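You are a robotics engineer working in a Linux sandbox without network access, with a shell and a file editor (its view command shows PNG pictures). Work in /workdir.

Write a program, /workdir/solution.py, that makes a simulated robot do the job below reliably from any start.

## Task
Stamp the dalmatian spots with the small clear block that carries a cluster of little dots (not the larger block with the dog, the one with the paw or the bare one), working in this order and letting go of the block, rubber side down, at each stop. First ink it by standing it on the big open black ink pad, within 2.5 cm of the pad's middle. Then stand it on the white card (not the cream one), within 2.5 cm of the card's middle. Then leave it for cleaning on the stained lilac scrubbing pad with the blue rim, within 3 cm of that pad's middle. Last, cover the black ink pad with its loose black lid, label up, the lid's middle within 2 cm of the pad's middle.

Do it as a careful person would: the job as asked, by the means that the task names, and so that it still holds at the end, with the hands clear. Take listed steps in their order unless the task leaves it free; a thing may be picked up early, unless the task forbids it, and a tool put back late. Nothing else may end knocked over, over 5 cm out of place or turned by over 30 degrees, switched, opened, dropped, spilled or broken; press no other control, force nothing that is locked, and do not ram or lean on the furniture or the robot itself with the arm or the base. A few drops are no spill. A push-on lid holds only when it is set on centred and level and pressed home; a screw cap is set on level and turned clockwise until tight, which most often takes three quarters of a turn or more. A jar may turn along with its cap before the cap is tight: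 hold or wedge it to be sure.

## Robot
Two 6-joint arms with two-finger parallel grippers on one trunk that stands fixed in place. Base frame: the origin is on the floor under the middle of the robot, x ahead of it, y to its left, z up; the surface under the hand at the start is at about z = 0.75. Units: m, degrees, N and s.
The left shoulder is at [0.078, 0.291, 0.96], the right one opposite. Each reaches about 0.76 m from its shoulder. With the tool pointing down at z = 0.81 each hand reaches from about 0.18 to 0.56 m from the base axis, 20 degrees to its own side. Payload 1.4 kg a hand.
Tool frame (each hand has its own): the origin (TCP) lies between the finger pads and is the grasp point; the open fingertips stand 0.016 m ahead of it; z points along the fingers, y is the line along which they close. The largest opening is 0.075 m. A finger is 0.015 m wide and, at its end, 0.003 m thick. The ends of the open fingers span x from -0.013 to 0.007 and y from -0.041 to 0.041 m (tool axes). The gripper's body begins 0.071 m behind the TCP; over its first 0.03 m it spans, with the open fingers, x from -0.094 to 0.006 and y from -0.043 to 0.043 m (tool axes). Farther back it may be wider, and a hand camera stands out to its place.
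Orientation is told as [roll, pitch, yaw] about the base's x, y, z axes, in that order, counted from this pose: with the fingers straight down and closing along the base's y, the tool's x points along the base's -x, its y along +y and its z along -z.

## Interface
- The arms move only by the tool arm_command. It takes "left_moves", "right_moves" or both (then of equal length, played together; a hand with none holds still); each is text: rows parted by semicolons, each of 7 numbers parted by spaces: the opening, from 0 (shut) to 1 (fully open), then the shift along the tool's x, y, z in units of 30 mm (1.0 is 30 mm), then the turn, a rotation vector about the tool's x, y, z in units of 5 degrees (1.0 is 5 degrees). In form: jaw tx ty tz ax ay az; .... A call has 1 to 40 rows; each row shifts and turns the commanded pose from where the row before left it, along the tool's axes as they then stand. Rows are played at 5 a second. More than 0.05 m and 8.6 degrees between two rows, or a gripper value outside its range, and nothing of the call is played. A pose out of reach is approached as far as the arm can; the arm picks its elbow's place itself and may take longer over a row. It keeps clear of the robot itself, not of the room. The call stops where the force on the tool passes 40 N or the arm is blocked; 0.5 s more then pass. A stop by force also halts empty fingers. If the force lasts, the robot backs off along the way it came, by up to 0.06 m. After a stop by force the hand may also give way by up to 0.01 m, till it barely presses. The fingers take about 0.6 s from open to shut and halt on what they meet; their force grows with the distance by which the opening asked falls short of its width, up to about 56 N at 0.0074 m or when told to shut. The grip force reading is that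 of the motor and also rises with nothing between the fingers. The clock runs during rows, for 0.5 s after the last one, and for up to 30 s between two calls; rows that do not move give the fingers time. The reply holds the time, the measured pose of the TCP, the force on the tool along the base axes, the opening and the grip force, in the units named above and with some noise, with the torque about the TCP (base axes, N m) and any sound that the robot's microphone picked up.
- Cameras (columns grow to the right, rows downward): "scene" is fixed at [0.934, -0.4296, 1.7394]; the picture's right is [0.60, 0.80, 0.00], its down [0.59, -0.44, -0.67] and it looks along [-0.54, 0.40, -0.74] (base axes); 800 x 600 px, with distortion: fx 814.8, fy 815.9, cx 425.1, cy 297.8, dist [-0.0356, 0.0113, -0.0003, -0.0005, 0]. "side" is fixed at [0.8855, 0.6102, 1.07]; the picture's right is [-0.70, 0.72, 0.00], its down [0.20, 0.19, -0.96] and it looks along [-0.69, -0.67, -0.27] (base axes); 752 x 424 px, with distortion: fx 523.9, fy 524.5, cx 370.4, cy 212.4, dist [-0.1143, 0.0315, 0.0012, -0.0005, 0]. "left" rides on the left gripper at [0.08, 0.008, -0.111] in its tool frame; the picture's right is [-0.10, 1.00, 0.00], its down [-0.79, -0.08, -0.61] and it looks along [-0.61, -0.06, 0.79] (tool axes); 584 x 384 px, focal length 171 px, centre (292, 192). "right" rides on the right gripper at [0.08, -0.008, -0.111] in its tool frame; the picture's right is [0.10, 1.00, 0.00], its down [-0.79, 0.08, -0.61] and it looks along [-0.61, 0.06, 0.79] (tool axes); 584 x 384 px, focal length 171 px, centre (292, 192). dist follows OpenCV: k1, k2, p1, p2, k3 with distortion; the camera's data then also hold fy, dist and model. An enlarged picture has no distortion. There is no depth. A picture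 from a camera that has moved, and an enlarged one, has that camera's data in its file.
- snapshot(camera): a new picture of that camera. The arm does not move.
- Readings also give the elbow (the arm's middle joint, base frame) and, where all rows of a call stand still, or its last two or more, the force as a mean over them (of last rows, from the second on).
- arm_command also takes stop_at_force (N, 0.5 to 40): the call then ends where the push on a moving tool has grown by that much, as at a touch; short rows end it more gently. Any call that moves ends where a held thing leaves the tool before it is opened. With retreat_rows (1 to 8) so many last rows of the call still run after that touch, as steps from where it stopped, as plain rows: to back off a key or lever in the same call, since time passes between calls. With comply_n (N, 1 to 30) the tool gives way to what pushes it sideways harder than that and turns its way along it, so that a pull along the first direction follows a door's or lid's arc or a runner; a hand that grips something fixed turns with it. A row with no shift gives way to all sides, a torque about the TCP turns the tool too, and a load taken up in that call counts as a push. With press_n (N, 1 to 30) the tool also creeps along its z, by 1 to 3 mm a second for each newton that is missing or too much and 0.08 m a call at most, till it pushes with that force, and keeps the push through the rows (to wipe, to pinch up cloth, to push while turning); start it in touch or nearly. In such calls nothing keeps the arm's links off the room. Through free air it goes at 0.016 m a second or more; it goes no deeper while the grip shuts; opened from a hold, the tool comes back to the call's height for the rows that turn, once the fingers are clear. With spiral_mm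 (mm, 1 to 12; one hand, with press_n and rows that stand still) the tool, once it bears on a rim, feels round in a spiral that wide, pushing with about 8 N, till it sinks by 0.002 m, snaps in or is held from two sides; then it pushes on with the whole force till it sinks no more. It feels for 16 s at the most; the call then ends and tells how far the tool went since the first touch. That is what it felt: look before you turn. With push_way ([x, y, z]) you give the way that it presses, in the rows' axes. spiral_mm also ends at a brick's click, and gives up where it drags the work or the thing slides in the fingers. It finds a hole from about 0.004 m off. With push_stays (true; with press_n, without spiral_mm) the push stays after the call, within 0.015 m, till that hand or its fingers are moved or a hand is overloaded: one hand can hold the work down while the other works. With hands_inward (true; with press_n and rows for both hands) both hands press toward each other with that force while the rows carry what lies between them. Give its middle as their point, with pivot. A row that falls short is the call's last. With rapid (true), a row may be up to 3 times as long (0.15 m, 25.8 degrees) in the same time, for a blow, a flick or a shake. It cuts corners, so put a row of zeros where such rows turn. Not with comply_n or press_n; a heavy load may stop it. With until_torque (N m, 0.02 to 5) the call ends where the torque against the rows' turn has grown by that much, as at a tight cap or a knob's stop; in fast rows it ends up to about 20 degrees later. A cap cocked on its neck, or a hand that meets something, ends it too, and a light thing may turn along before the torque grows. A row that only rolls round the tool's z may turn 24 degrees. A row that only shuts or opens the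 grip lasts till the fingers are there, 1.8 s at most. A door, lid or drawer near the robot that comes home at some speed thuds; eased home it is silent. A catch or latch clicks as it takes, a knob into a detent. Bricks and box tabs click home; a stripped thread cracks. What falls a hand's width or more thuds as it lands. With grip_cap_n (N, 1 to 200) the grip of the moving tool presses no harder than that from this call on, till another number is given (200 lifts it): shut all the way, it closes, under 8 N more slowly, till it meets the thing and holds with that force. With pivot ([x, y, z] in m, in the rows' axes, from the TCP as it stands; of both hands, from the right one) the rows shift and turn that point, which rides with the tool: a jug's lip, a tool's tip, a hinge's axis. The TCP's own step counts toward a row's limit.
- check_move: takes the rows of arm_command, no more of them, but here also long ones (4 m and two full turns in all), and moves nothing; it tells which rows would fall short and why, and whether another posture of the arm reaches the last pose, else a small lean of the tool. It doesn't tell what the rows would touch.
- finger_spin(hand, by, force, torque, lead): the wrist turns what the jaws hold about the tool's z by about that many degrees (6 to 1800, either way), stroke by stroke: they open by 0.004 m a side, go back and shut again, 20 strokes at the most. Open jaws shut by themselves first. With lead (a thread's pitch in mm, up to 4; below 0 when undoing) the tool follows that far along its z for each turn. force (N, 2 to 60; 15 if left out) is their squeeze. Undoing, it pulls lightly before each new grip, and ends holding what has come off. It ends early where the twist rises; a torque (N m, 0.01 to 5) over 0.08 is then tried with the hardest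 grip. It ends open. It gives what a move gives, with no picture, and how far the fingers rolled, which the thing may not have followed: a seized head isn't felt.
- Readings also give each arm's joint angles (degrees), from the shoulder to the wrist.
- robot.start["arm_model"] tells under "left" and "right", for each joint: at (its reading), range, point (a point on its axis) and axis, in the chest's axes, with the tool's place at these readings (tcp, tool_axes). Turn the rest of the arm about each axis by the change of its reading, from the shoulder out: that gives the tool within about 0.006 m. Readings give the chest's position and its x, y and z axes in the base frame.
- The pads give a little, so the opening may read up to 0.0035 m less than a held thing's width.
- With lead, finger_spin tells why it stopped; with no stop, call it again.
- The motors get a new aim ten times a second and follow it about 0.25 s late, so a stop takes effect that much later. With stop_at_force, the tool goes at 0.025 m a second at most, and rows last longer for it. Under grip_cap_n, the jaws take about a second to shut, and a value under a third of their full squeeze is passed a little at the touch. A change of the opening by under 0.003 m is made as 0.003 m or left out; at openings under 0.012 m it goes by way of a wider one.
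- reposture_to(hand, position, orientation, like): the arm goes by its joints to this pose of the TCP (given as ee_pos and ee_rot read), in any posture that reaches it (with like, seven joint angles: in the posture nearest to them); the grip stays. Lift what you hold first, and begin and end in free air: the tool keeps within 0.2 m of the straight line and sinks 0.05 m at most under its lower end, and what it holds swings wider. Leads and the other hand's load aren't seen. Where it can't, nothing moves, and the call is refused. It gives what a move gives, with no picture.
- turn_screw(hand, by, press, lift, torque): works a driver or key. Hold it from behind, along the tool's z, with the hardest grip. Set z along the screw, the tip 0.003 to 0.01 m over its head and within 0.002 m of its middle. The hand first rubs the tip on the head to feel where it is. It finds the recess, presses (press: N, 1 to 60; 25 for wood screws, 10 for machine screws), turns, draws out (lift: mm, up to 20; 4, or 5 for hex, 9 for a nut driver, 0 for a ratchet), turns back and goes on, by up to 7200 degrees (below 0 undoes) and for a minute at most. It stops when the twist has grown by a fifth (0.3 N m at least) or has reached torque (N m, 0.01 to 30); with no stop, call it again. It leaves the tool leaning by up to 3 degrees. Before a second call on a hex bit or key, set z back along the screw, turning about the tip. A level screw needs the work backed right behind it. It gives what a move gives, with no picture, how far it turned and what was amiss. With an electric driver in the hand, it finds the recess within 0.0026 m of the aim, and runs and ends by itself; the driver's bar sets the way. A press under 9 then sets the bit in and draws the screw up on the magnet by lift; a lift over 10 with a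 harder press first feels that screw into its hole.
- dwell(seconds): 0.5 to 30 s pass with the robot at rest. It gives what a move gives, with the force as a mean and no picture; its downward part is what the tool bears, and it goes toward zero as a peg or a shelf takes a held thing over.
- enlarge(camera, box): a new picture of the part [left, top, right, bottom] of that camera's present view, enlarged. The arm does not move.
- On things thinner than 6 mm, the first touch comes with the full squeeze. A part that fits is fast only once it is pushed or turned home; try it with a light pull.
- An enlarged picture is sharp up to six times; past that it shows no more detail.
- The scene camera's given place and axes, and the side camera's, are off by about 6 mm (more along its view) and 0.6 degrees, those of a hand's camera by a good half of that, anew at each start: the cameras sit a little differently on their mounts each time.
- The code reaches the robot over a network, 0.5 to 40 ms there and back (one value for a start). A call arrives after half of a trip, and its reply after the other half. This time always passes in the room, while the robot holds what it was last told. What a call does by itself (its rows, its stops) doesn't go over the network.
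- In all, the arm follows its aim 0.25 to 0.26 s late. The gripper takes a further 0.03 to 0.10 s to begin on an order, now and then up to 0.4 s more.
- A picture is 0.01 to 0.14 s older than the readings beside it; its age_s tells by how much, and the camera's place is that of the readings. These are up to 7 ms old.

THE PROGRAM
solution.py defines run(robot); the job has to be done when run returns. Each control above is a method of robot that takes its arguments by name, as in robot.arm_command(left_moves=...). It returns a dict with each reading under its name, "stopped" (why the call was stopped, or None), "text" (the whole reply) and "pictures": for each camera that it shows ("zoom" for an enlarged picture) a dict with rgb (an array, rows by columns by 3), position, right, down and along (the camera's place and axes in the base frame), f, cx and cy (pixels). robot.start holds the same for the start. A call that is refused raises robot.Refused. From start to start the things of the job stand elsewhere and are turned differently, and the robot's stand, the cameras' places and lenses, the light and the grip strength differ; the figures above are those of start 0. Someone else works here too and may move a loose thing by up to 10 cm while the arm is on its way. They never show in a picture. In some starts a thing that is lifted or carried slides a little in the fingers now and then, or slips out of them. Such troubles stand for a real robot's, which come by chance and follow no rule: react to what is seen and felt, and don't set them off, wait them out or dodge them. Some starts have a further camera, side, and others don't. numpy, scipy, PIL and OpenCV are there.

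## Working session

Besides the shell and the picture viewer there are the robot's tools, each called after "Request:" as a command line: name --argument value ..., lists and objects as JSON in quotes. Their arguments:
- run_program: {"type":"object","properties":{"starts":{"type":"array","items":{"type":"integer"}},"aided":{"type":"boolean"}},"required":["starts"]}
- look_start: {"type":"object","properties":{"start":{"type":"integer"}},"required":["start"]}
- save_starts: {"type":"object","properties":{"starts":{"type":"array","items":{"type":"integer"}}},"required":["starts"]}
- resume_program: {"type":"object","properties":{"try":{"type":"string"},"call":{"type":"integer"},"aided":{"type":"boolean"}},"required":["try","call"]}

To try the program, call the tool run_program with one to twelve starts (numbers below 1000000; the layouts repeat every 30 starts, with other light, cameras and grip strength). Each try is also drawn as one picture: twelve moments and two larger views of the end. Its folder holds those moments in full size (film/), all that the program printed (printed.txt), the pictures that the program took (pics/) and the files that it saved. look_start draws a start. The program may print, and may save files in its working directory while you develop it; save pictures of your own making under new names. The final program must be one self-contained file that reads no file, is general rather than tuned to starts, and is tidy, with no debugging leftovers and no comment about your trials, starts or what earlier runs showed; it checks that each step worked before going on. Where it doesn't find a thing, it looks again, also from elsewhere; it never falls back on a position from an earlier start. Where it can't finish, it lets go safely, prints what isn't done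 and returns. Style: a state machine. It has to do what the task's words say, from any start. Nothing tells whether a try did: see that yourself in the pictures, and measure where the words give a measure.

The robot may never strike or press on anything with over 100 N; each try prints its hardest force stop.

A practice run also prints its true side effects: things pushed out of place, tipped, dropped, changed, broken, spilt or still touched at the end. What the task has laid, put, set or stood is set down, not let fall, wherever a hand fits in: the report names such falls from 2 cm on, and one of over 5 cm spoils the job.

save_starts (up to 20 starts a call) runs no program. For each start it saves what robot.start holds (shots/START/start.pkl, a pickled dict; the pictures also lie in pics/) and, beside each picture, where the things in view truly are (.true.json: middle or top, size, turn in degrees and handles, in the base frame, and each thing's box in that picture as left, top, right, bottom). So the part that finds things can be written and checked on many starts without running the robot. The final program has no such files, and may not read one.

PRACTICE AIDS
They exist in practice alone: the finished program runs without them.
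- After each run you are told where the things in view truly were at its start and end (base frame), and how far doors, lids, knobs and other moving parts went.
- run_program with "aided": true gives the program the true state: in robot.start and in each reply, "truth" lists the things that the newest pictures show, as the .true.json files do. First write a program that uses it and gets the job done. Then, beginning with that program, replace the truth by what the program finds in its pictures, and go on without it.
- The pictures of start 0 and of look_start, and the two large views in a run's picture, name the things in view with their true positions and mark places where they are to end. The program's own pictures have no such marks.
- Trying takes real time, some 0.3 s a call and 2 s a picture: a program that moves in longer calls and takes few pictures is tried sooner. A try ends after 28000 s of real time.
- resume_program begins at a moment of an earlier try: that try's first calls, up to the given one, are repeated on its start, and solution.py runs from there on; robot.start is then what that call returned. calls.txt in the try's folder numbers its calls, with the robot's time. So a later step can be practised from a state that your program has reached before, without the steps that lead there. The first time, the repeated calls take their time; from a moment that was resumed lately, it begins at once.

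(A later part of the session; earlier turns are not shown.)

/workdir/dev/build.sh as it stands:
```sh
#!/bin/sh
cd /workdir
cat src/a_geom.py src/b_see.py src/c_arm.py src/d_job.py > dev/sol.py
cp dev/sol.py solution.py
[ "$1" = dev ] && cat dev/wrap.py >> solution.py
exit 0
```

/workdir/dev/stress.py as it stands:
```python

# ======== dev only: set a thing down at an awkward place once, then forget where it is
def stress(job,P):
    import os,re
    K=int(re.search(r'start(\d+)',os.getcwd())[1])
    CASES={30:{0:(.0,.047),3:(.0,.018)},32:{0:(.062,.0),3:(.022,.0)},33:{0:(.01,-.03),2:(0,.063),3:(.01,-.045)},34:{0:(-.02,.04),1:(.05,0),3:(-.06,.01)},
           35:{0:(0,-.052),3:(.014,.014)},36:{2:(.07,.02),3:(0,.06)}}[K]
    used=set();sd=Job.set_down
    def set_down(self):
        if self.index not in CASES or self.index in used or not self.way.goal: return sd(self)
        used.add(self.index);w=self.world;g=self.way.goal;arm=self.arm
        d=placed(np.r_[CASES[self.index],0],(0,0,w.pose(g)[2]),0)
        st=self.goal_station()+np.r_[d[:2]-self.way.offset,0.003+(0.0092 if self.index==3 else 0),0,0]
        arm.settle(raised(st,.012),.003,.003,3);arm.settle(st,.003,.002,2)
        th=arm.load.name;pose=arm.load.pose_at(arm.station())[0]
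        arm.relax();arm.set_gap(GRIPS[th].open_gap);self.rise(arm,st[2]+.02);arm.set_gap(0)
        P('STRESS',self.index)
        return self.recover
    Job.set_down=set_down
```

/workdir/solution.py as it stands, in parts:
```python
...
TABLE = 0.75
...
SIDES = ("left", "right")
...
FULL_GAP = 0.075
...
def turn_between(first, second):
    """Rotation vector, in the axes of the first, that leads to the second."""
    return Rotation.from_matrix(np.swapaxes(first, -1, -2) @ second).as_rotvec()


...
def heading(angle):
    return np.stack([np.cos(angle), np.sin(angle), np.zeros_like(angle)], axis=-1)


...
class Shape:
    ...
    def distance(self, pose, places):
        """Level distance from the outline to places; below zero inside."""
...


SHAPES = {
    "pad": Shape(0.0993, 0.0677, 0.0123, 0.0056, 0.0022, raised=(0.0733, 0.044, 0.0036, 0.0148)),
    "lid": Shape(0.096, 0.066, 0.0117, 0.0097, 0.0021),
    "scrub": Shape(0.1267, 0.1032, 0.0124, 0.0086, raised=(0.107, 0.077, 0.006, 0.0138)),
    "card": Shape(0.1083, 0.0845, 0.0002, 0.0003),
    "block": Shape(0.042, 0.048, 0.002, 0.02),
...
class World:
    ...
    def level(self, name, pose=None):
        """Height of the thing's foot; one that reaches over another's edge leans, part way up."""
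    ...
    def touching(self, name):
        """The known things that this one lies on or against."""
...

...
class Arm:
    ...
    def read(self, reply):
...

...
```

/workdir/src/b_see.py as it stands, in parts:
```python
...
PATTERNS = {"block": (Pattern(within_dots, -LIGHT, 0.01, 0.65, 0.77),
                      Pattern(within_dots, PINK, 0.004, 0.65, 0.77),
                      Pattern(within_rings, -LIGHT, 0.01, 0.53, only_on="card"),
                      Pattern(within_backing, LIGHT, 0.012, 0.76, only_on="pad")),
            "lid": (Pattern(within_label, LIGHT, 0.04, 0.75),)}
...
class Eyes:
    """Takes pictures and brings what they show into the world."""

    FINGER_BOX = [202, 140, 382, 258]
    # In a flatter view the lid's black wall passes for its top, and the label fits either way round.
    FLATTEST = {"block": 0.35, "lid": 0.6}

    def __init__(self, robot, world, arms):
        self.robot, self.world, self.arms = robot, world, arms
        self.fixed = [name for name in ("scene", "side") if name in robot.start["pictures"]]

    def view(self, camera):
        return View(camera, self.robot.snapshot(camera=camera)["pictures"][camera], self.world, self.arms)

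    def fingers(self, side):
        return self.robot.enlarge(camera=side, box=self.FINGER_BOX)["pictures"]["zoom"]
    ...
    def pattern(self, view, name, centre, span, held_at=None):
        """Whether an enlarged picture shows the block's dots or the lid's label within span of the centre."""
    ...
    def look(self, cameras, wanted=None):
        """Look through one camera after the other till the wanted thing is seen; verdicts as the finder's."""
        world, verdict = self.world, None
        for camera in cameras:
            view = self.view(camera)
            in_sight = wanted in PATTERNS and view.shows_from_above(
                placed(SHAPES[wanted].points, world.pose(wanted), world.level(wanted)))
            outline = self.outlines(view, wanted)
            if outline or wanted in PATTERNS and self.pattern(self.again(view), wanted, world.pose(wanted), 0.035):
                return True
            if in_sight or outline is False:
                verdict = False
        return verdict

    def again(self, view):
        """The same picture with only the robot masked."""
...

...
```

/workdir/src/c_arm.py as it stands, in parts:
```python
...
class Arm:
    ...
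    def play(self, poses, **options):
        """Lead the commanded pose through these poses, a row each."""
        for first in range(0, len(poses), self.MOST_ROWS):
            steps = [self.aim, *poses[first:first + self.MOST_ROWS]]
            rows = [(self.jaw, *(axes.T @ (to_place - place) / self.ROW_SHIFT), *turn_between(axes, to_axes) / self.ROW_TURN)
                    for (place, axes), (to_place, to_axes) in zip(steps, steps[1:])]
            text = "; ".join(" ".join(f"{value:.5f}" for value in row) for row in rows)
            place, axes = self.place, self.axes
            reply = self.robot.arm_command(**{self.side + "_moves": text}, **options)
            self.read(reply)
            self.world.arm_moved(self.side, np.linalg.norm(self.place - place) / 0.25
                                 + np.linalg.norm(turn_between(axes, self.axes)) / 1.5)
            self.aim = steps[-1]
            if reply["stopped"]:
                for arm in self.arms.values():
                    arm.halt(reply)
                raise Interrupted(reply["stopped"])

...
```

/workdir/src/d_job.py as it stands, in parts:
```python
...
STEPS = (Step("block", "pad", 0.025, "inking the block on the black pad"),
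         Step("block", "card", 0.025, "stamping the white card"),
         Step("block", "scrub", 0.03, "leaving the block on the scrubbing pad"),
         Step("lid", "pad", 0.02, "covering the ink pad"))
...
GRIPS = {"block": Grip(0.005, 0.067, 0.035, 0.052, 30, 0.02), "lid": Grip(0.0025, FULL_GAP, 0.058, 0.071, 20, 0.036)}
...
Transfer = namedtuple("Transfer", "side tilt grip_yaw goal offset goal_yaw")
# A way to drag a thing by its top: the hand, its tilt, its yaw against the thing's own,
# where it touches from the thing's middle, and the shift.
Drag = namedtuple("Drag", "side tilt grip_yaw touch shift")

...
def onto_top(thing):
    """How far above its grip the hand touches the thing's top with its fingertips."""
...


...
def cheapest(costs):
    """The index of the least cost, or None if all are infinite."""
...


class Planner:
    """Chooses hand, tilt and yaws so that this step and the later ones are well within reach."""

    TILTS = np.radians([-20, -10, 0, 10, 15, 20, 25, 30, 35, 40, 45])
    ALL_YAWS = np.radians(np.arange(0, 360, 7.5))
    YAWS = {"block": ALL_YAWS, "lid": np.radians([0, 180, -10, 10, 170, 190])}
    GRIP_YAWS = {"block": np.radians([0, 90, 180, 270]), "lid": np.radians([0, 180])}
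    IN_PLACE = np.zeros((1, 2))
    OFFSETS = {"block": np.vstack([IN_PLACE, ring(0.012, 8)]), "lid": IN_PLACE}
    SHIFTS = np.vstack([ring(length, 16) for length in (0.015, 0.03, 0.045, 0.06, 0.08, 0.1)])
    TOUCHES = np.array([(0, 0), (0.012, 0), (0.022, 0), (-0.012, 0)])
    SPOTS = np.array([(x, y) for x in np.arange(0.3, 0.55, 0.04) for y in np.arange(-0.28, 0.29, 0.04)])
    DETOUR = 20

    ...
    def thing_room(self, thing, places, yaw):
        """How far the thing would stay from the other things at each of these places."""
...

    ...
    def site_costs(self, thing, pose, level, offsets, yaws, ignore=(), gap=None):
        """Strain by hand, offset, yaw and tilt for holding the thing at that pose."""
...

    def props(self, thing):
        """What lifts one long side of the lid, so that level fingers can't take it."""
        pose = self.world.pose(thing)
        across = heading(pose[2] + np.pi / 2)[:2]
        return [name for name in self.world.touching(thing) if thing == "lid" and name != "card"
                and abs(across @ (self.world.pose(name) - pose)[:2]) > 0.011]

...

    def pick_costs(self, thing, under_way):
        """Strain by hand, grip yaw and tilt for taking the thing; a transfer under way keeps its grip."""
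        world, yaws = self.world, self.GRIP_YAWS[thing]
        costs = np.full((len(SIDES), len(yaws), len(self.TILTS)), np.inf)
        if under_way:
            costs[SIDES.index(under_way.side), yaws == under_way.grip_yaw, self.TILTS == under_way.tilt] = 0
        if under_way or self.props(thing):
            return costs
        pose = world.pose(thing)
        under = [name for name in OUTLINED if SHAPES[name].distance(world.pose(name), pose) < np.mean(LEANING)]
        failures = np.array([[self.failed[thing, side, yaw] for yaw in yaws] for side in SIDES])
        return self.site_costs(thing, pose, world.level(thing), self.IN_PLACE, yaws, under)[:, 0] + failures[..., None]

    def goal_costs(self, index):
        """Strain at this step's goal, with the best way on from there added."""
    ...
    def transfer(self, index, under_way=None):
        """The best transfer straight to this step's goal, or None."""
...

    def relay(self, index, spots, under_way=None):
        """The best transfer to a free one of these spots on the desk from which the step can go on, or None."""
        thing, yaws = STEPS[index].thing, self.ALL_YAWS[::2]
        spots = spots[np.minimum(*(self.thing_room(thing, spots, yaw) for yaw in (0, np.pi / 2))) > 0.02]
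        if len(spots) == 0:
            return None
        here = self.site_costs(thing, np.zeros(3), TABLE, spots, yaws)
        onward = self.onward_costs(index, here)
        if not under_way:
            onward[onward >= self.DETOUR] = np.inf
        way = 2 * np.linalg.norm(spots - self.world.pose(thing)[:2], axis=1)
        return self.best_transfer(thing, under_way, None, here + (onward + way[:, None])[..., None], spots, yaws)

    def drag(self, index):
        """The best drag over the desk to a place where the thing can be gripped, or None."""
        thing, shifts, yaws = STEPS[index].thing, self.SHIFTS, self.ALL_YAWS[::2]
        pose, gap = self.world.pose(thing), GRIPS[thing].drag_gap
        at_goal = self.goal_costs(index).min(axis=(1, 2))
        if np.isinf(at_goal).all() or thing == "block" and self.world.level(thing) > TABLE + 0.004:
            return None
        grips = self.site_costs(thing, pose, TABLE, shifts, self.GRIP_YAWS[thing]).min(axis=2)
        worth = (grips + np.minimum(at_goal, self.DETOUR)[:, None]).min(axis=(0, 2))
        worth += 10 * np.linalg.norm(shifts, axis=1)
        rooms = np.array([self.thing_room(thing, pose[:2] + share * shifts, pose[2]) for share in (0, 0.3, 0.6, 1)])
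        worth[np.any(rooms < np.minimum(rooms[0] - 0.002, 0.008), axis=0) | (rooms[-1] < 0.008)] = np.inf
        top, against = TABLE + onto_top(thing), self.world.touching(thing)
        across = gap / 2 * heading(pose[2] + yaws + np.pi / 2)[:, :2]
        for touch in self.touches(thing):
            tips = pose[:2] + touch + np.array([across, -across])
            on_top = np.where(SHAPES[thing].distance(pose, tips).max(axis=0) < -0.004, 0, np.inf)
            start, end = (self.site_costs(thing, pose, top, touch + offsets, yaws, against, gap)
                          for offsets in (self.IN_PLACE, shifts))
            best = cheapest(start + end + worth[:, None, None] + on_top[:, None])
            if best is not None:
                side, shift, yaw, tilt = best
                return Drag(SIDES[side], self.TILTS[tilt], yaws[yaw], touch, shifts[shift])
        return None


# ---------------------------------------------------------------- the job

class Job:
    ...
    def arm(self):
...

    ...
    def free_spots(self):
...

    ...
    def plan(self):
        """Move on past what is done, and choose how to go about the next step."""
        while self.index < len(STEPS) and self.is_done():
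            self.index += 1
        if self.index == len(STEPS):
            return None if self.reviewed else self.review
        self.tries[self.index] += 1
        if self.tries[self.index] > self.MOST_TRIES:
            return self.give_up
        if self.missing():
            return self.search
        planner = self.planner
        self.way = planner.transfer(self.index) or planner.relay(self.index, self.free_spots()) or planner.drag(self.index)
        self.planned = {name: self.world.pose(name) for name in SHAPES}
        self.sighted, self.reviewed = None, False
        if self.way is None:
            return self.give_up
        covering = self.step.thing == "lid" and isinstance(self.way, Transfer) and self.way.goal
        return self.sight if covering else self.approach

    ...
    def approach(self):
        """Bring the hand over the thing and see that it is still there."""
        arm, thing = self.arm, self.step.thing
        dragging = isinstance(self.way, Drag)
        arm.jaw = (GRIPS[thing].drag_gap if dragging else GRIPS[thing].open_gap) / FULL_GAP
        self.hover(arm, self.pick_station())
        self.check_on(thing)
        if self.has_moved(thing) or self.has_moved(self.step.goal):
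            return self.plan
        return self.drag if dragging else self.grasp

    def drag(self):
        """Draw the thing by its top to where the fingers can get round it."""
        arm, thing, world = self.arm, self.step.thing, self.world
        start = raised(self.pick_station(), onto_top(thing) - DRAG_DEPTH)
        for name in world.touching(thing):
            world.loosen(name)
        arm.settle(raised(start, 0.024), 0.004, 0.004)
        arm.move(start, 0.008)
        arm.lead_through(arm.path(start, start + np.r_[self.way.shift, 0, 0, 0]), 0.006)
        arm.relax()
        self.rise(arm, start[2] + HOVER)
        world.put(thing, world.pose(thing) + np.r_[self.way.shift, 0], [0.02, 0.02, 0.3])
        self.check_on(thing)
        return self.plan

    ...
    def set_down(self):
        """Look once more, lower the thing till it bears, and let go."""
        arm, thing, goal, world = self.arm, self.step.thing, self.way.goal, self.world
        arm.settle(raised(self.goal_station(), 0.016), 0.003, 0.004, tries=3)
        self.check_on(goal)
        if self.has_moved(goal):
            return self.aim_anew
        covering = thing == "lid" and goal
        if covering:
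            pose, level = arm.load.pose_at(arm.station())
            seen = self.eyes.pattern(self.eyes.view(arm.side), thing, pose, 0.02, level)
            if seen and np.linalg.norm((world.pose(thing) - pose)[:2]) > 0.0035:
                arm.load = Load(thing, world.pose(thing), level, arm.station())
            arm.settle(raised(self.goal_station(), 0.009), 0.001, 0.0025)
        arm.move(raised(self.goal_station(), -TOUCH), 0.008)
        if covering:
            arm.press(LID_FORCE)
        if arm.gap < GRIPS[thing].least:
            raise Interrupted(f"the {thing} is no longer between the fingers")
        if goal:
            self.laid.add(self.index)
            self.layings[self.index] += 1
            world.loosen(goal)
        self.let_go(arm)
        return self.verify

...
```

```bash
cd /workdir; python - <<'E'
p='src/d_job.py';s=open(p).read()
s=s.replace('''# A way to drag a thing by its top: the hand, its tilt, its yaw against the thing's own,
# where it touches from the thing's middle, and the shift.
Drag = namedtuple("Drag", "side tilt grip_yaw touch shift")''','''# A way to slide a thing with the fingertips: the hand, its tilt, its yaw against the thing's own,
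# its opening, where it comes down from the thing's middle, and the shift.
Drag = namedtuple("Drag", "side tilt grip_yaw gap touch shift")''')
old=s[s.index('    def props(self, thing):'):s.index('    def pick_costs(self')]
new='''    def lies_aslant(self, thing):
        """Whether something lifts one long side of the lid, so that level fingers can't take it."""
        return thing == "lid" and any(np.linalg.norm(self.lid_across(name)) > 0.011
                                      for name in self.world.touching(thing) if name != "card")

    def lid_across(self, name):
        """The lid's offset from that thing, square to the lid's long sides."""
        pose = self.world.pose("lid")
        across = heading(pose[2] + np.pi / 2)[:2]
        return across * (across @ (pose - self.world.pose(name))[:2])

'''
s=s.replace(old,new)
s=s.replace("if under_way or self.props(thing):","if under_way or self.lies_aslant(thing):")
old=s[s.index('    def drag(self, index):'):s.index('# ---------------------------------------------------------------- the job')]
new='''    def best_drag(self, thing, gap, touch, shifts, costs):
        """The best of these shifts for fingertips that come down at touch; costs are by shift and yaw."""
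        pose, top, yaws = self.world.pose(thing), TABLE + onto_top(thing), self.SOME_YAWS
        start, end = (self.site_costs(thing, pose, top, touch + offsets, yaws, self.world.touching(thing), gap)
                      for offsets in (self.IN_PLACE, shifts))
        best = cheapest(start + end + costs[..., None])
        if best is None:
            return None
        side, shift, yaw, tilt = best
        return Drag(SIDES[side], self.TILTS[tilt], yaws[yaw], gap, touch, shifts[shift])

    def push(self, index):
        """The best push against the low side of a lid that lies aslant on the pad, to bring it in line, or None."""
        offset = self.lid_across("pad")
        far = np.linalg.norm(offset)
        if not self.lies_aslant(STEPS[index].thing) or "pad" not in self.world.touching("lid") or far > 0.052:
            return None
        touch, shift = offset / far * (SHAPES["lid"].half[1] + 0.018), -offset / far * (far + 0.008)
        return self.best_drag("lid", 0.014, touch, shift[None], np.zeros((1, 1)))

    def drag(self, index):
        """The best drag by the thing's top to a place on the desk where it can be gripped, or None."""
        thing, shifts = STEPS[index].thing, self.SHIFTS
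        pose, gap = self.world.pose(thing), GRIPS[thing].drag_gap
        at_goal = self.goal_costs(index).min(axis=(1, 2))
        if np.isinf(at_goal).all() or thing == "block" and self.world.level(thing) > TABLE + 0.004:
            return None
        grips = self.site_costs(thing, pose, TABLE, shifts, self.GRIP_YAWS[thing]).min(axis=2)
        worth = (grips + np.minimum(at_goal, self.DETOUR)[:, None]).min(axis=(0, 2))
        worth += 10 * np.linalg.norm(shifts, axis=1)
        rooms = np.array([self.thing_room(thing, pose[:2] + share * shifts, pose[2]) for share in (0, 0.3, 0.6, 1)])
        worth[np.any(rooms < np.minimum(rooms[0] - 0.002, 0.008), axis=0) | (rooms[-1] < 0.008)] = np.inf
        across = gap / 2 * heading(pose[2] + self.SOME_YAWS + np.pi / 2)[:, :2]
        for touch in self.TOUCHES:
            tips = pose[:2] + touch + np.array([across, -across])
            on_top = np.where(SHAPES[thing].distance(pose, tips).max(axis=0) < -0.004, 0, np.inf)
            way = self.best_drag(thing, gap, touch, shifts, worth[:, None] + on_top)
            if way:
                return way
        return None


'''
s=s.replace(old,new)
s=s.replace('''    ALL_YAWS = np.radians(np.arange(0, 360, 7.5))
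    YAWS = {"block": ALL_YAWS,''','''    SOME_YAWS = np.radians(np.arange(0, 360, 15))
    YAWS = {"block": np.radians(np.arange(0, 360, 7.5)),''')
s=s.replace("self.ALL_YAWS[::2]","self.SOME_YAWS")
s=s.replace('''        planner = self.planner
        self.way = planner.transfer(self.index) or planner.relay(self.index, self.free_spots()) or planner.drag(self.index)
''','''        planner, index = self.planner, self.index
        self.way = (planner.transfer(index) or planner.push(index)
                    or planner.relay(index, self.free_spots()) or planner.drag(index))
''')
s=s.replace("arm.jaw = (GRIPS[thing].drag_gap if dragging else GRIPS[thing].open_gap) / FULL_GAP","arm.jaw = (self.way.gap if dragging else GRIPS[thing].open_gap) / FULL_GAP")
s=s.replace('"""Draw the thing by its top to where the fingers can get round it."""','"""Slide the thing to where the fingers can get round it."""')
open(p,'w').write(s)
E
grep -n "ALL_YAWS\|props\|touches(" src/*.py dev/t_cover.py dev/wrap.py
sh dev/build.sh dev; sed -i 's/35:{0:(0,-.052),3:(.014,.014)},36:{2:(.07,.02),3:(0,.06)}/35:{3:(.014,.014)},36:{3:(0,.06)},37:{3:(0.0,-.03)},38:{3:(-.02,.04)},39:{3:(0,-.013)}/; s/30:{0:(.0,.047),3:(.0,.018)}/30:{3:(.0,.018)}/' dev/stress.py; cat dev/stress.py >> solution.py; python -c "import ast;ast.parse(open('solution.py').read())" && echo ok; python dev/t_cover.py lid 1 2>&1 | tail -5
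```

```text
ok
lid bad 0 of 30 {'DRAG': 4, 'T': 30, 'RELAY': 1} 7s
```

Request:
run_program --starts '[30,35,37,38,39]' --aided true

```text
start 30: the program ran to its end; ended at 257 s after 214 calls; force stops 0; side effects: none; picture: runs/017_start30/film.png
truly, at the start (base frame, m): small acrylic block middle [0.546, -0.013, 0.762], turned 31.0 degrees; black ink pad middle [0.394, -0.054, 0.757], turned -55.0 degrees; white card scrap middle [0.583, 0.161, 0.75], its own corners [[0.541, 0.215, 0.75], [0.541, 0.107, 0.75], [0.625, 0.106, 0.75], [0.625, 0.214, 0.75]], 100% lying open; stamp scrubbing pad middle [0.285, 0.239, 0.757], turned 89.0 degrees; black ink pad lid middle [0.25, -0.107, 0.755], turned -90.0 degrees
truly, at the end (base frame, m): small acrylic block middle [0.282, 0.239, 0.776], turned 0.0 degrees; black ink pad middle [0.395, -0.053, 0.757], turned -55.0 degrees; white card scrap middle [0.582, 0.161, 0.75], its own corners [[0.541, 0.215, 0.75], [0.54, 0.107, 0.75], [0.624, 0.106, 0.75], [0.625, 0.214, 0.75]], 100% lying open; stamp scrubbing pad middle [0.285, 0.239, 0.757], turned 89.0 degrees; black ink pad lid middle [0.412, -0.039, 0.764], turned -54.0 degrees; mister pump head middle [0.65, -0.425, 0.861], slid to -0.0 (shut 0.0, open 0.005); heat tool switch middle [0.583, -0.551, 0.806], slid to 0.0 (shut 0.0, open 0.014); heat tool middle [0.572, -0.55, 0.775], turned -90.0 degrees; stamp cleaner mister middle [0.65, -0.425, 0.799], turned -90.0 degrees; stamping platform lid middle [0.545, 0.59, 0.764], turned to -0.3 degrees (shut 0.0, open 180.0); stamping platform middle [0.549, 0.59, 0.759], turned -90.0 degrees; bowl stamp middle [0.644, -0.265, 0.756], turned -90.0 degrees; woof word stamp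 middle [0.565, 0.585, 0.76], turned 90.0 degrees; stamp case lid middle [0.669, -0.265, 0.766], turned to -0.0 degrees (shut 0.0, open 178.0); sponge middle [0.53, -0.645, 0.766]; stamp case middle [0.667, -0.265, 0.754], turned -90.0 degrees
truly, parts that move: stamping platform lid turns from 0 (shut) to 180 (open) degrees: -0.3 at the start, -0.3 to -0.3 on the way, -0.3 at the end; mister pump head slides from 0 (shut) to 5 (open) mm: -0 at the start, -0 to -0 on the way, -0 at the end; heat tool switch slides from 0 (shut) to 14 (open) mm: 0 at the start, 0 to 0 on the way, 0 at the end; stamp case lid turns from 0 (shut) to 178 (open) degrees: -0 at the start, -0 to -0 on the way, -0 at the end
Not done: covering the ink pad

start 35: the program ran to its end; ended at 244 s after 203 calls; force stops 0; side effects: none; picture: runs/017_start35/film.png
truly, at the start (base frame, m): small acrylic block middle [0.576, -0.078, 0.762], turned 47.0 degrees; black ink pad middle [0.534, -0.177, 0.757], turned 89.0 degrees; white card scrap middle [0.633, 0.06, 0.75], its own corners [[0.591, 0.115, 0.75], [0.591, 0.007, 0.75], [0.675, 0.006, 0.75], [0.675, 0.114, 0.75]], 100% lying open; stamp scrubbing pad middle [0.414, 0.229, 0.757], turned -10.0 degrees; black ink pad lid middle [0.439, -0.109, 0.755], turned -90.0 degrees
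truly, at the end (base frame, m): small acrylic block middle [0.415, 0.23, 0.776], turned 81.0 degrees; black ink pad middle [0.519, -0.179, 0.757], turned 88.0 degrees; white card scrap middle [0.632, 0.061, 0.75], its own corners [[0.59, 0.115, 0.75], [0.59, 0.007, 0.75], [0.674, 0.007, 0.75], [0.674, 0.115, 0.75]], 100% lying open; stamp scrubbing pad middle [0.416, 0.228, 0.757], turned -10.0 degrees; black ink pad lid middle [0.525, -0.18, 0.767], turned 91.0 degrees; stamping platform lid middle [0.595, 0.49, 0.764], turned to -0.3 degrees (shut 0.0, open 180.0); stamping platform middle [0.599, 0.49, 0.759], turned -90.0 degrees; woof word stamp middle [0.615, 0.485, 0.76], turned 90.0 degrees
truly, parts that move: stamping platform lid turns from 0 (shut) to 180 (open) degrees: -0.3 at the start, -0.3 to -0.3 on the way, -0.3 at the end; mister pump head slides from 0 (shut) to 5 (open) mm: -0 at the start, -0 to -0 on the way, -0 at the end; stamp case lid turns from 0 (shut) to 178 (open) degrees: -0 at the start, -0 to -0 on the way, -0 at the end

start 37: the program ran to its end; ended at 230 s after 191 calls; force stops 0; side effects: none; picture: runs/017_start37/film.png
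truly, at the start (base frame, m): small acrylic block middle [0.483, 0.007, 0.762], turned -5.0 degrees; black ink pad middle [0.521, -0.096, 0.757], turned -51.0 degrees; white card scrap middle [0.583, 0.161, 0.75], its own corners [[0.541, 0.215, 0.75], [0.541, 0.107, 0.75], [0.625, 0.106, 0.75], [0.625, 0.214, 0.75]], 100% lying open; stamp scrubbing pad middle [0.298, 0.266, 0.757], turned 62.0 degrees; black ink pad lid middle [0.293, -0.21, 0.755], turned -90.0 degrees; dog stamp middle [0.672, 0.049, 0.769], turned -90.0 degrees; large acrylic block middle [0.673, 0.047, 0.758], turned 90.0 degrees; bowl stamp middle [0.644, -0.265, 0.756], turned -90.0 degrees; stamp case lid middle [0.669, -0.265, 0.766], turned to -0.0 degrees (shut 0.0, open 178.0); stamp case middle [0.667, -0.265, 0.754], turned -90.0 degrees; bone stamp middle [0.69, -0.223, 0.756], turned -90.0 degrees
truly, at the end (base frame, m): small acrylic block middle [0.297, 0.265, 0.776], turned 17.0 degrees; black ink pad middle [0.524, -0.094, 0.757], turned -51.0 degrees; white card scrap middle [0.583, 0.16, 0.75], its own corners [[0.541, 0.214, 0.75], [0.541, 0.106, 0.75], [0.625, 0.106, 0.75], [0.625, 0.214, 0.75]], 100% lying open; stamp scrubbing pad middle [0.298, 0.266, 0.757], turned 62.0 degrees; black ink pad lid middle [0.522, -0.095, 0.765], turned -50.0 degrees; mister pump head middle [0.65, -0.425, 0.861], slid to -0.0 (shut 0.0, open 0.005); heat tool switch middle [0.583, -0.551, 0.806], slid to 0.0 (shut 0.0, open 0.014); heat tool middle [0.572, -0.55, 0.775], turned -90.0 degrees; stamp cleaner mister middle [0.65, -0.425, 0.799], turned -90.0 degrees; stamping platform lid middle [0.545, 0.59, 0.764], turned to -0.3 degrees (shut 0.0, open 180.0); stamping platform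 middle [0.549, 0.59, 0.759], turned -90.0 degrees; woof word stamp middle [0.565, 0.585, 0.76], turned 90.0 degrees; bowl stamp middle [0.644, -0.265, 0.756], turned -90.0 degrees; sponge middle [0.53, -0.645, 0.766]; stamp case lid middle [0.669, -0.265, 0.766], turned to -0.0 degrees (shut 0.0, open 178.0); stamp case middle [0.667, -0.265, 0.754], turned -90.0 degrees
truly, parts that move: stamp case lid turns from 0 (shut) to 178 (open) degrees: -0 at the start, -0 to -0 on the way, -0 at the end; stamping platform lid turns from 0 (shut) to 180 (open) degrees: -0.3 at the start, -0.3 to -0.3 on the way, -0.3 at the end; mister pump head slides from 0 (shut) to 5 (open) mm: -0 at the start, -0 to -0 on the way, -0 at the end; heat tool switch slides from 0 (shut) to 14 (open) mm: 0 at the start, 0 to 0 on the way, 0 at the end

start 38: the program ran to its end; ended at 384 s after 319 calls; force stops 0; side effects: none; picture: runs/017_start38/film.png
truly, at the start (base frame, m): small acrylic block middle [0.515, -0.013, 0.762], turned -162.0 degrees; black ink pad middle [0.504, -0.112, 0.757], turned -107.0 degrees; white card scrap middle [0.583, 0.11, 0.75], its own corners [[0.541, 0.165, 0.75], [0.541, 0.057, 0.75], [0.625, 0.056, 0.75], [0.625, 0.164, 0.75]], 100% lying open; stamp scrubbing pad middle [0.303, 0.177, 0.757], turned -88.0 degrees; black ink pad lid middle [0.316, -0.129, 0.755], turned -90.0 degrees; dog stamp middle [0.672, -0.002, 0.769], turned -90.0 degrees; large acrylic block middle [0.673, -0.003, 0.758], turned 90.0 degrees
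truly, at the end (base frame, m): small acrylic block middle [0.301, 0.178, 0.776], turned -170.0 degrees; black ink pad middle [0.535, -0.105, 0.757], turned -95.0 degrees; white card scrap middle [0.58, 0.111, 0.75], its own corners [[0.539, 0.166, 0.75], [0.537, 0.058, 0.75], [0.621, 0.056, 0.75], [0.623, 0.164, 0.75]], 100% lying open; stamp scrubbing pad middle [0.303, 0.177, 0.757], turned -88.0 degrees; black ink pad lid middle [0.515, -0.107, 0.764], turned -81.0 degrees; stamping platform lid middle [0.545, 0.54, 0.764], turned to -0.3 degrees (shut 0.0, open 180.0); stamping platform middle [0.549, 0.54, 0.759], turned -90.0 degrees; woof word stamp middle [0.565, 0.535, 0.76], turned 90.0 degrees; mister pump head middle [0.65, -0.475, 0.861], slid to -0.0 (shut 0.0, open 0.005); bowl stamp middle [0.644, -0.315, 0.756], turned -90.0 degrees; stamp cleaner mister middle [0.65, -0.475, 0.799], turned -90.0 degrees; heat tool switch middle [0.583, -0.601, 0.806], slid to 0.0 (shut 0.0, open 0.014); stamp case lid middle [0.669, -0.315, 0.766], turned to -0.0 degrees (shut 0.0, open 178.0); heat tool middle [0.572, -0.6, 0.775], turned -90.0 degrees; stamp case middle [0.667, -0.315, 0.754], turned -90.0 degrees
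truly, parts that move: stamping platform lid turns from 0 (shut) to 180 (open) degrees: -0.3 at the start, -0.3 to -0.3 on the way, -0.3 at the end; mister pump head slides from 0 (shut) to 5 (open) mm: -0 at the start, -0 to -0 on the way, -0 at the end; heat tool switch slides from 0 (shut) to 14 (open) mm: 0 at the start, 0 to 0 on the way, 0 at the end; stamp case lid turns from 0 (shut) to 178 (open) degrees: -0 at the start, -0 to -0 on the way, -0 at the end
Trouble: the fingers closed to 0.000 m, which is not the lid
Trouble: the fingers closed to 0.000 m, which is not the lid
Trouble: the fingers closed to 0.000 m, which is not the lid
Trouble: the fingers stand on something beside the lid
Not done: covering the ink pad

start 39: the program ran to its end; ended at 229 s after 195 calls; force stops 0; side effects: none; picture: runs/017_start39/film.png
truly, at the start (base frame, m): small acrylic block middle [0.585, -0.032, 0.762], turned 175.0 degrees; black ink pad middle [0.472, -0.057, 0.757], turned 18.0 degrees; white card scrap middle [0.583, 0.11, 0.75], its own corners [[0.541, 0.165, 0.75], [0.541, 0.057, 0.75], [0.625, 0.056, 0.75], [0.625, 0.164, 0.75]], 100% lying open; stamp scrubbing pad middle [0.362, 0.214, 0.757], turned -132.0 degrees; black ink pad lid middle [0.32, -0.337, 0.755], turned -90.0 degrees; dog stamp middle [0.672, -0.002, 0.769], turned -90.0 degrees; large acrylic block middle [0.673, -0.003, 0.758], turned 90.0 degrees
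truly, at the end (base frame, m): small acrylic block middle [0.361, 0.214, 0.776], turned -109.0 degrees; black ink pad middle [0.471, -0.054, 0.757], turned 18.0 degrees; white card scrap middle [0.586, 0.111, 0.75], its own corners [[0.544, 0.165, 0.75], [0.544, 0.057, 0.75], [0.628, 0.057, 0.75], [0.628, 0.165, 0.75]], 100% lying open; stamp scrubbing pad middle [0.363, 0.214, 0.757], turned -132.0 degrees; black ink pad lid middle [0.469, -0.059, 0.766], turned 16.0 degrees; stamping platform lid middle [0.545, 0.54, 0.764], turned to -0.3 degrees (shut 0.0, open 180.0); stamping platform middle [0.549, 0.54, 0.759], turned -90.0 degrees; mister pump head middle [0.65, -0.475, 0.861], slid to -0.0 (shut 0.0, open 0.005); woof word stamp middle [0.565, 0.535, 0.76], turned 90.0 degrees; heat tool switch middle [0.583, -0.601, 0.806], slid to 0.0 (shut 0.0, open 0.014); stamp cleaner mister middle [0.65, -0.475, 0.799], turned -90.0 degrees; heat tool middle [0.572, -0.6, 0.775], turned -90.0 degrees; stamp case lid middle [0.669, -0.315, 0.766], turned to -0.0 degrees (shut 0.0, open 178.0); stamp case middle [0.667, -0.315, 0.754], turned -90.0 degrees
truly, parts that move: stamping platform lid turns from 0 (shut) to 180 (open) degrees: -0.3 at the start, -0.3 to -0.3 on the way, -0.3 at the end; mister pump head slides from 0 (shut) to 5 (open) mm: -0 at the start, -0 to -0 on the way, -0 at the end; heat tool switch slides from 0 (shut) to 14 (open) mm: 0 at the start, 0 to 0 on the way, 0 at the end; stamp case lid turns from 0 (shut) to 178 (open) degrees: -0 at the start, -0 to -0 on the way, -0 at the end
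```

```bash
cd /workdir; python dev/sumry.py 017; for s in 30 35 38; do echo == $s; awk '/STRESS/{f=1} f' runs/017_start$s/dev.txt | grep -E "PLAN|TRUTH|STATE (drag|plan)" | sed -E 's/ scrub .*//; s/np.float64//g' | cut -c1-220 | head -40; done
```

```text
017_start30 Sv.SEARCH.agcsv.agpcsv.agpcsv.aDRAG.iagcRECOVER.SEARCH.a.ia.a.ia.a.ia.a.ia.a.ia.a.GIVEUP Not done: covering the ink pad | 
   0rt25:-2,0 z0.777 0   1lt20:-4,0 z0.762 0   2lt20:-3,0 z0.776 0
017_start35 Sv.SEARCH.agcsv.agpcsv.agpcsv.iagcRECOVER.SEARCH.aDRAG.iagcsANEWcsv.Rv. 
   0rt30:-6,11 z0.777 0   1lt45:-5,3 z0.762 0   2lt35:-1,2 z0.776 0   3rt15:6,-1 z0.767 8
017_start37 Sv.SEARCH.agcsv.agpcsv.agpcsv.iagcRECOVER.SEARCH.aDRAG.iagcsv.Rv. 
   0rt20:0,-1 z0.777 0   1lt40:-5,1 z0.762 0   2lt20:-1,-1 z0.776 0   3rt-10:-2,-1 z0.765 4
017_start38 Sv.SEARCH.agcsv.ag.SEARCH.agpcsv.agpcsv.iagcRECOVER.SEARCH.aDRAG.iag!RECOVER.SEARCH.aDRAG.iag!RECOVER.SEARCH.aDRAG.iag!RECOVER.SEARCH.aDRAG.aDRAG.iag!RECOVER.GIVEUP Trouble: the fingers closed to 0.000 m, which is not the lid | Trouble: the fingers closed to 0.000 m, which is not the lid | Trouble: the fingers closed to 0.000 m, which is not the lid | Trouble: the fingers stand on something beside the lid | Not done: covering the ink pad | 
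   0rt20:1,1 z0.777 0   1lt35:-8,4 z0.762 0   2lt25:-2,1 z0.776 0
017_start39 Sv.SEARCH.agcsv.agpcsv.agpcsv.iagcRECOVER.SEARCH.aDRAG.iagcsv.Rv. 
   0rt35:-2,-2 z0.777 0   1lt25:-5,3 z0.762 1   2lt20:-2,0 z0.776 0   3rt15:-2,-5 z0.766 5
== 30
[140 175.0]    TRUTH pad [0.395, -0.053, 0.757] -55.0 0 lid [0.412, -0.039, 0.764] -54.0 13
[140 175.0] STATE plan -> search pad -0.7 -2.8 0.4 |
[144 175.0]    TRUTH pad [0.395, -0.053, 0.757] -55.0 0 lid [0.412, -0.039, 0.764] -54.0 13
[144 175.0] STATE plan -> approach pad -0.7 -2.8 0.4 | lid -1.5 -1.6 0.0 |
[144 175.0]    PLAN 3 Drag right tilt 10 pick [ 0.4487 -0.0128  0.7695  0.6283  0.1745] (0.014, array([0.0413, 0.03  ]), array([-0.0243, -0.0177]))
[147 181.2] STATE plan -> sight pad -0.7 -2.8 0.4 | lid -24.1 -22.1 -0.0 |
[147 181.2]    PLAN 3 Transfer right tilt 0 pick [ 0.3891 -0.0627  0.7789  2.1991  0.    ] ('pad', array([0., 0.]), (3.141592653589793))
[157 190.7] STATE plan -> approach pad -0.8 -2.6 0.4 | lid -1.2 -0.0 1.0 |
[157 190.7]    PLAN 3 Drag right tilt 10 pick [ 0.4486 -0.0106  0.7695  0.6458  0.1745] (0.014, array([0.0407, 0.0307]), array([-0.025 , -0.0188]))
[160 195.2] STATE plan -> sight pad -0.7 -2.6 0.4 | lid -23.7 -19.4 0.0 |
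[160 195.2]    PLAN 3 Transfer right tilt 0 pick [ 0.3894 -0.06    0.7745  2.1991  0.    ] ('pad', array([0., 0.]), (3.141592653589793))
[170 204.7] STATE plan -> approach pad -0.8 -2.6 0.3 | lid -1.0 -1.2 0.0 |
[170 204.7]    PLAN 3 Drag right tilt 10 pick [ 0.4492 -0.0124  0.7695  0.6283  0.1745] (0.014, array([0.0413, 0.03  ]), array([-0.0247, -0.018 ]))
[173 209.3] STATE plan -> sight pad -0.7 -2.6 0.4 | lid -23.7 -20.4 0.0 |
[173 209.3]    PLAN 3 Transfer right tilt 0 pick [ 0.3895 -0.0611  0.7745  2.1991  0.    ] ('pad', array([0., 0.]), (3.141592653589793))
[183 218.9] STATE plan -> approach pad -0.8 -2.5 0.3 | lid -1.0 -1.1 0.0 |
[183 218.9]    PLAN 3 Drag right tilt 10 pick [ 0.4492 -0.0123  0.7695  0.6283  0.1745] (0.014, array([0.0413, 0.03  ]), array([-0.0248, -0.018 ]))
[186 223.5] STATE plan -> sight pad -0.7 -2.5 0.4 | lid -22.4 -20.4 0.0 |
[186 223.5]    PLAN 3 Transfer right tilt 0 pick [ 0.3907 -0.061   0.7745  2.1991  0.    ] ('pad', array([0., 0.]), (3.141592653589793))
[196 233.0] STATE plan -> approach pad -0.7 -2.5 0.4 | lid -0.8 0.2 1.0 |
[196 233.0]    PLAN 3 Drag right tilt 10 pick [ 0.4489 -0.0104  0.7695  0.6458  0.1745] (0.014, array([0.0407, 0.0307]), array([-0.0252, -0.019 ]))
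[199 237.8] STATE plan -> sight pad -0.7 -2.5 0.4 | lid -23.5 -20.3 0.0 |
[199 237.8]    PLAN 3 Transfer right tilt 0 pick [ 0.3897 -0.0609  0.7745  2.1991  0.    ] ('pad', array([0., 0.]), (3.141592653589793))
[209 247.3] STATE plan -> approach pad -0.7 -2.5 0.4 | lid -0.7 -1.0 0.0 |
[209 247.3]    PLAN 3 Drag right tilt 10 pick [ 0.4495 -0.0122  0.7695  0.6283  0.1745] (0.014, array([0.0413, 0.03  ]), array([-0.025 , -0.0181]))
[212 251.8] STATE plan -> give_up pad -0.7 -2.5 0.4 | lid -23.4 -20.2 0.0 |
[214 256.7]    TRUTH pad [0.395, -0.053, 0.757] -55.0 0 lid [0.412, -0.039, 0.764] -54.0 13
== 35
[141 183.5]    TRUTH pad [0.536, -0.179, 0.757] 89.0 0 lid [0.551, -0.192, 0.767] 85.0 15
[141 183.5] STATE plan -> search pad -1.1 -3.4 -0.6 |
[145 183.5]    TRUTH pad [0.536, -0.179, 0.757] 89.0 0 lid [0.551, -0.192, 0.767] 85.0 15
[145 183.5] STATE plan -> approach pad -1.1 -4.4 -0.3 | lid -1.6 -3.5 -1.0 |
[145 183.5]    PLAN 3 Drag right tilt 25 pick [ 0.5942 -0.2017  0.7693  0.1571  0.4363] (0.014, array([ 0.0507, -0.0053]), array([-0.0235,  0.0025]))
[155 199.6] STATE drag -> plan pad 12.4 -3.3 -0.4 | lid -1.4 -0.5 -6.0 |
[155 199.6]    TRUTH pad [0.523, -0.178, 0.757] 89.0 0 lid [0.53, -0.194, 0.768] 90.0 14
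[155 199.6] STATE plan -> sight pad 12.4 -3.3 -0.4 | lid -1.4 -0.5 -6.0 |
[155 199.6]    PLAN 3 Transfer right tilt 15 pick [ 0.5281 -0.199   0.7796 -4.8174  0.2618] ('pad', array([0., 0.]), (3.141592653589793))
[174 219.7]    TRUTH pad [0.522, -0.178, 0.757] 88.0 0 lid [0.529, -0.194, 0.768] 89.0 13
[179 222.6]    TRUTH pad [0.521, -0.178, 0.757] 88.0 0 lid [0.536, -0.186, 0.791] 91.0 14
[181 224.6]    TRUTH pad [0.521, -0.178, 0.757] 88.0 0 lid [0.536, -0.185, 0.778] 91.0 14
[181 224.6]    PLAN 3 Transfer right tilt 15 pick [ 0.5376 -0.1879  0.7796  1.5501  0.2618] ('pad', array([0., 0.]), (3.141592653589793))
[184 227.6]    TRUTH pad [0.521, -0.178, 0.757] 88.0 0 lid [0.52, -0.184, 0.786] 90.0 14
[194 238.2]    TRUTH pad [0.519, -0.179, 0.757] 88.0 0 lid [0.525, -0.18, 0.767] 91.0 8
[196 238.2] STATE plan -> review pad 5.6 -2.7 -0.3 | lid 4.0 -1.2 -1.2 |
[203 242.8]    TRUTH pad [0.519, -0.179, 0.757] 88.0 0 lid [0.525, -0.18, 0.767] 91.0 8
[203 242.8] STATE plan -> None pad 5.0 -3.2 -0.6 | lid 0.5 -4.0 -1.1 |
== 38
[150 178.6]    TRUTH pad [0.506, -0.113, 0.757] -107.0 0 lid [0.456, -0.119, 0.763] -101.0 14
[150 178.6] STATE plan -> search pad 7.8 -4.3 -0.6 |
[154 178.6]    TRUTH pad [0.506, -0.113, 0.757] -107.0 0 lid [0.456, -0.119, 0.763] -101.0 14
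[154 178.6] STATE plan -> approach pad 7.5 -3.0 -0.6 | lid 7.2 -4.3 -0.0 |
[154 178.6]    PLAN 3 Drag right tilt 10 pick [ 0.4096 -0.1148  0.7695  0.3316  0.1745] (0.014, array([-0.0501,  0.0097]), array([ 0.055 , -0.0107]))
[164 193.8] STATE drag -> plan pad -1.3 -2.1 -1.6 | lid 7.4 -4.2 -2.1 |
[164 193.8]    TRUTH pad [0.515, -0.114, 0.757] -106.0 0 lid [0.496, -0.12, 0.766] -88.0 13
[164 193.8] STATE plan -> sight pad -1.3 -2.1 -1.6 | lid 7.4 -4.2 -2.1 |
[164 193.8]    PLAN 3 Transfer right tilt 15 pick [ 0.5034 -0.1287  0.7796  1.5691  0.2618] ('pad', array([0., 0.]), (0.0))
[189 225.2]    TRUTH pad [0.515, -0.114, 0.757] -107.0 0 lid [0.475, -0.119, 0.763] -85.0 14
[189 225.2] STATE plan -> search pad 6.9 -3.7 0.4 |
[193 225.2]    TRUTH pad [0.515, -0.114, 0.757] -107.0 0 lid [0.475, -0.119, 0.763] -85.0 14
[193 225.2] STATE plan -> approach pad 7.7 -2.6 0.2 | lid 9.5 -6.2 0.0 |
[193 225.2]    PLAN 3 Drag right tilt 10 pick [ 0.4302 -0.131   0.7695  0.3491  0.1745] (0.014, array([-0.0508, -0.0044]), array([0.0466, 0.0041]))
[203 240.2] STATE drag -> plan pad -2.2 -5.6 -5.8 | lid 9.7 -2.7 2.0 |
[203 240.2]    TRUTH pad [0.525, -0.111, 0.757] -101.0 0 lid [0.506, -0.116, 0.765] -82.0 12
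[203 240.2] STATE plan -> sight pad -2.2 -5.6 -5.8 | lid 9.7 -2.7 2.0 |
[203 240.2]    PLAN 3 Transfer right tilt 10 pick [ 0.5151 -0.1151  0.7751 -1.3968  0.1745] ('pad', array([0., 0.]), (0.0))
[228 275.9]    TRUTH pad [0.523, -0.111, 0.757] -100.0 0 lid [0.488, -0.114, 0.763] -84.0 14
[228 275.9] STATE plan -> search pad -0.1 -5.5 -6.8 |
[232 275.9]    TRUTH pad [0.523, -0.111, 0.757] -100.0 0 lid [0.488, -0.114, 0.763] -84.0 14
[232 275.9] STATE plan -> approach pad -0.1 -5.5 -6.8 | lid 7.3 -2.5 0.0 |
[232 275.9]    PLAN 3 Drag right tilt 10 pick [ 0.4412 -0.1232  0.7695  0.3665  0.1745] (0.014, array([-0.0507, -0.0053]), array([0.0352, 0.0037]))
[242 291.8] STATE drag -> plan pad -5.0 -7.4 -9.8 | lid 10.3 -3.9 2.0 |
[242 291.8]    TRUTH pad [0.528, -0.109, 0.757] -97.0 0 lid [0.508, -0.112, 0.765] -83.0 13
[242 291.8] STATE plan -> sight pad -5.0 -7.4 -9.8 | lid 10.3 -3.9 2.0 |
[242 291.8]    PLAN 3 Transfer right tilt 15 pick [ 0.519  -0.1204  0.7752  1.7277  0.2618] ('pad', array([0., 0.]), (0.0))
[267 323.2]    TRUTH pad [0.528, -0.109, 0.757] -97.0 0 lid [0.491, -0.112, 0.763] -81.0 15
[267 323.2] STATE plan -> search pad -4.9 -7.4 -9.8 |
[271 323.2]    TRUTH pad [0.528, -0.109, 0.757] -97.0 0 lid [0.491, -0.112, 0.763] -81.0 15
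[271 323.2] STATE plan -> approach pad -4.9 -7.4 -9.8 | lid 11.6 -7.1 0.0 |
[271 323.2]    PLAN 3 Drag right tilt 10 pick [ 0.4488 -0.1286  0.7695  0.4189  0.1745] (0.014, array([-0.0504, -0.008 ]), array([0.0284, 0.0045]))
[281 338.1] STATE drag -> plan pad -4.6 -8.4 -9.8 | lid 4.3 -3.6 4.0 |
[281 338.1]    TRUTH pad [0.528, -0.108, 0.757] -97.0 0 lid [0.503, -0.111, 0.763] -81.0 14
[281 338.1] STATE plan -> approach pad -4.6 -8.4 -9.8 | lid 4.3 -3.6 4.0 |
[281 338.1]    PLAN 3 Drag right tilt 10 pick [ 0.4544 -0.1278  0.7695  0.4888  0.1745] (0.014, array([-0.0497, -0.0115]), array([0.0226, 0.0052]))
[293 348.5] STATE drag -> plan pad -7.6 -9.3 -11.8 | lid 10.4 -3.8 3.0 |
[293 348.5]    TRUTH pad [0.531, -0.107, 0.757] -95.0 0 lid [0.511, -0.109, 0.764] -81.0 14
[293 348.5] STATE plan -> sight pad -7.6 -9.3 -11.8 | lid 10.4 -3.8 3.0 |
[293 348.5]    PLAN 3 Transfer right tilt 10 pick [ 0.5206 -0.1092  0.7751 -1.3613  0.1745] ('pad', array([0., 0.]), (0.0))
```

```bash
cd /workdir; python - <<'E'
p='src/b_see.py';s=open(p).read()
s=s.replace('''    FLATTEST = {"block": 0.35, "lid": 0.6}
''','''    FLATTEST = {"block": 0.35, "lid": 0.6}
    NEARBY = {"block": 0.035, "lid": 0.018}
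''')
s=s.replace('''            if outline or wanted in PATTERNS and self.pattern(self.again(view), wanted, world.pose(wanted), 0.035):
                return True
''','''            if outline or wanted in PATTERNS and self.pattern(
                    self.again(view), wanted, world.pose(wanted), self.NEARBY[wanted]):
                return True
''')
open(p,'w').write(s)
p='src/d_job.py';s=open(p).read()
s=s.replace("seen = self.eyes.pattern(self.eyes.view(arm.side), thing, pose, 0.02, level)","seen = self.eyes.pattern(self.eyes.view(arm.side), thing, pose, self.eyes.NEARBY[thing], level)")
open(p,'w').write(s)
E
sh dev/build.sh; awk 'length>120{print FILENAME": "FNR": "length}' solution.py; python -m pyflakes solution.py 2>&1 | head; python - <<'E'
import ast,re,collections
s=open('/workdir/solution.py').read()
t=ast.parse(s)
names=set()
for n in ast.walk(t):
    if isinstance(n,(ast.FunctionDef,ast.ClassDef)): names.add(n.name)
    if isinstance(n,ast.Name) and isinstance(n.ctx,ast.Store) and n.id.isupper(): names.add(n.id)
    if isinstance(n,ast.Attribute) and isinstance(n.ctx,ast.Store): names.add(n.attr)
print([n for n in names if len(re.findall(r'\b'+n+r'\b',s))<2])
E
grep -n "truth\|open(\|pickle" solution.py
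```

```text
solution.py: 1013: 125
python3.13: No module named pyflakes
[]
```

```bash
cd /workdir; python - <<'E'
p='src/c_arm.py';s=open(p).read()
s=s.replace('''            rows = [(self.jaw, *(axes.T @ (to_place - place) / self.ROW_SHIFT), *turn_between(axes, to_axes) / self.ROW_TURN)
                    for (place, axes), (to_place, to_axes) in zip(steps, steps[1:])]
''','''            rows = [np.r_[self.jaw, (to_place - place) @ axes / self.ROW_SHIFT,
                          turn_between(axes, to_axes) / self.ROW_TURN]
                    for (place, axes), (to_place, to_axes) in zip(steps, steps[1:])]
''')
open(p,'w').write(s)
E
sh dev/build.sh dev; python -c "import ast;ast.parse(open('solution.py').read())" && echo ok
```

```text
ok
```

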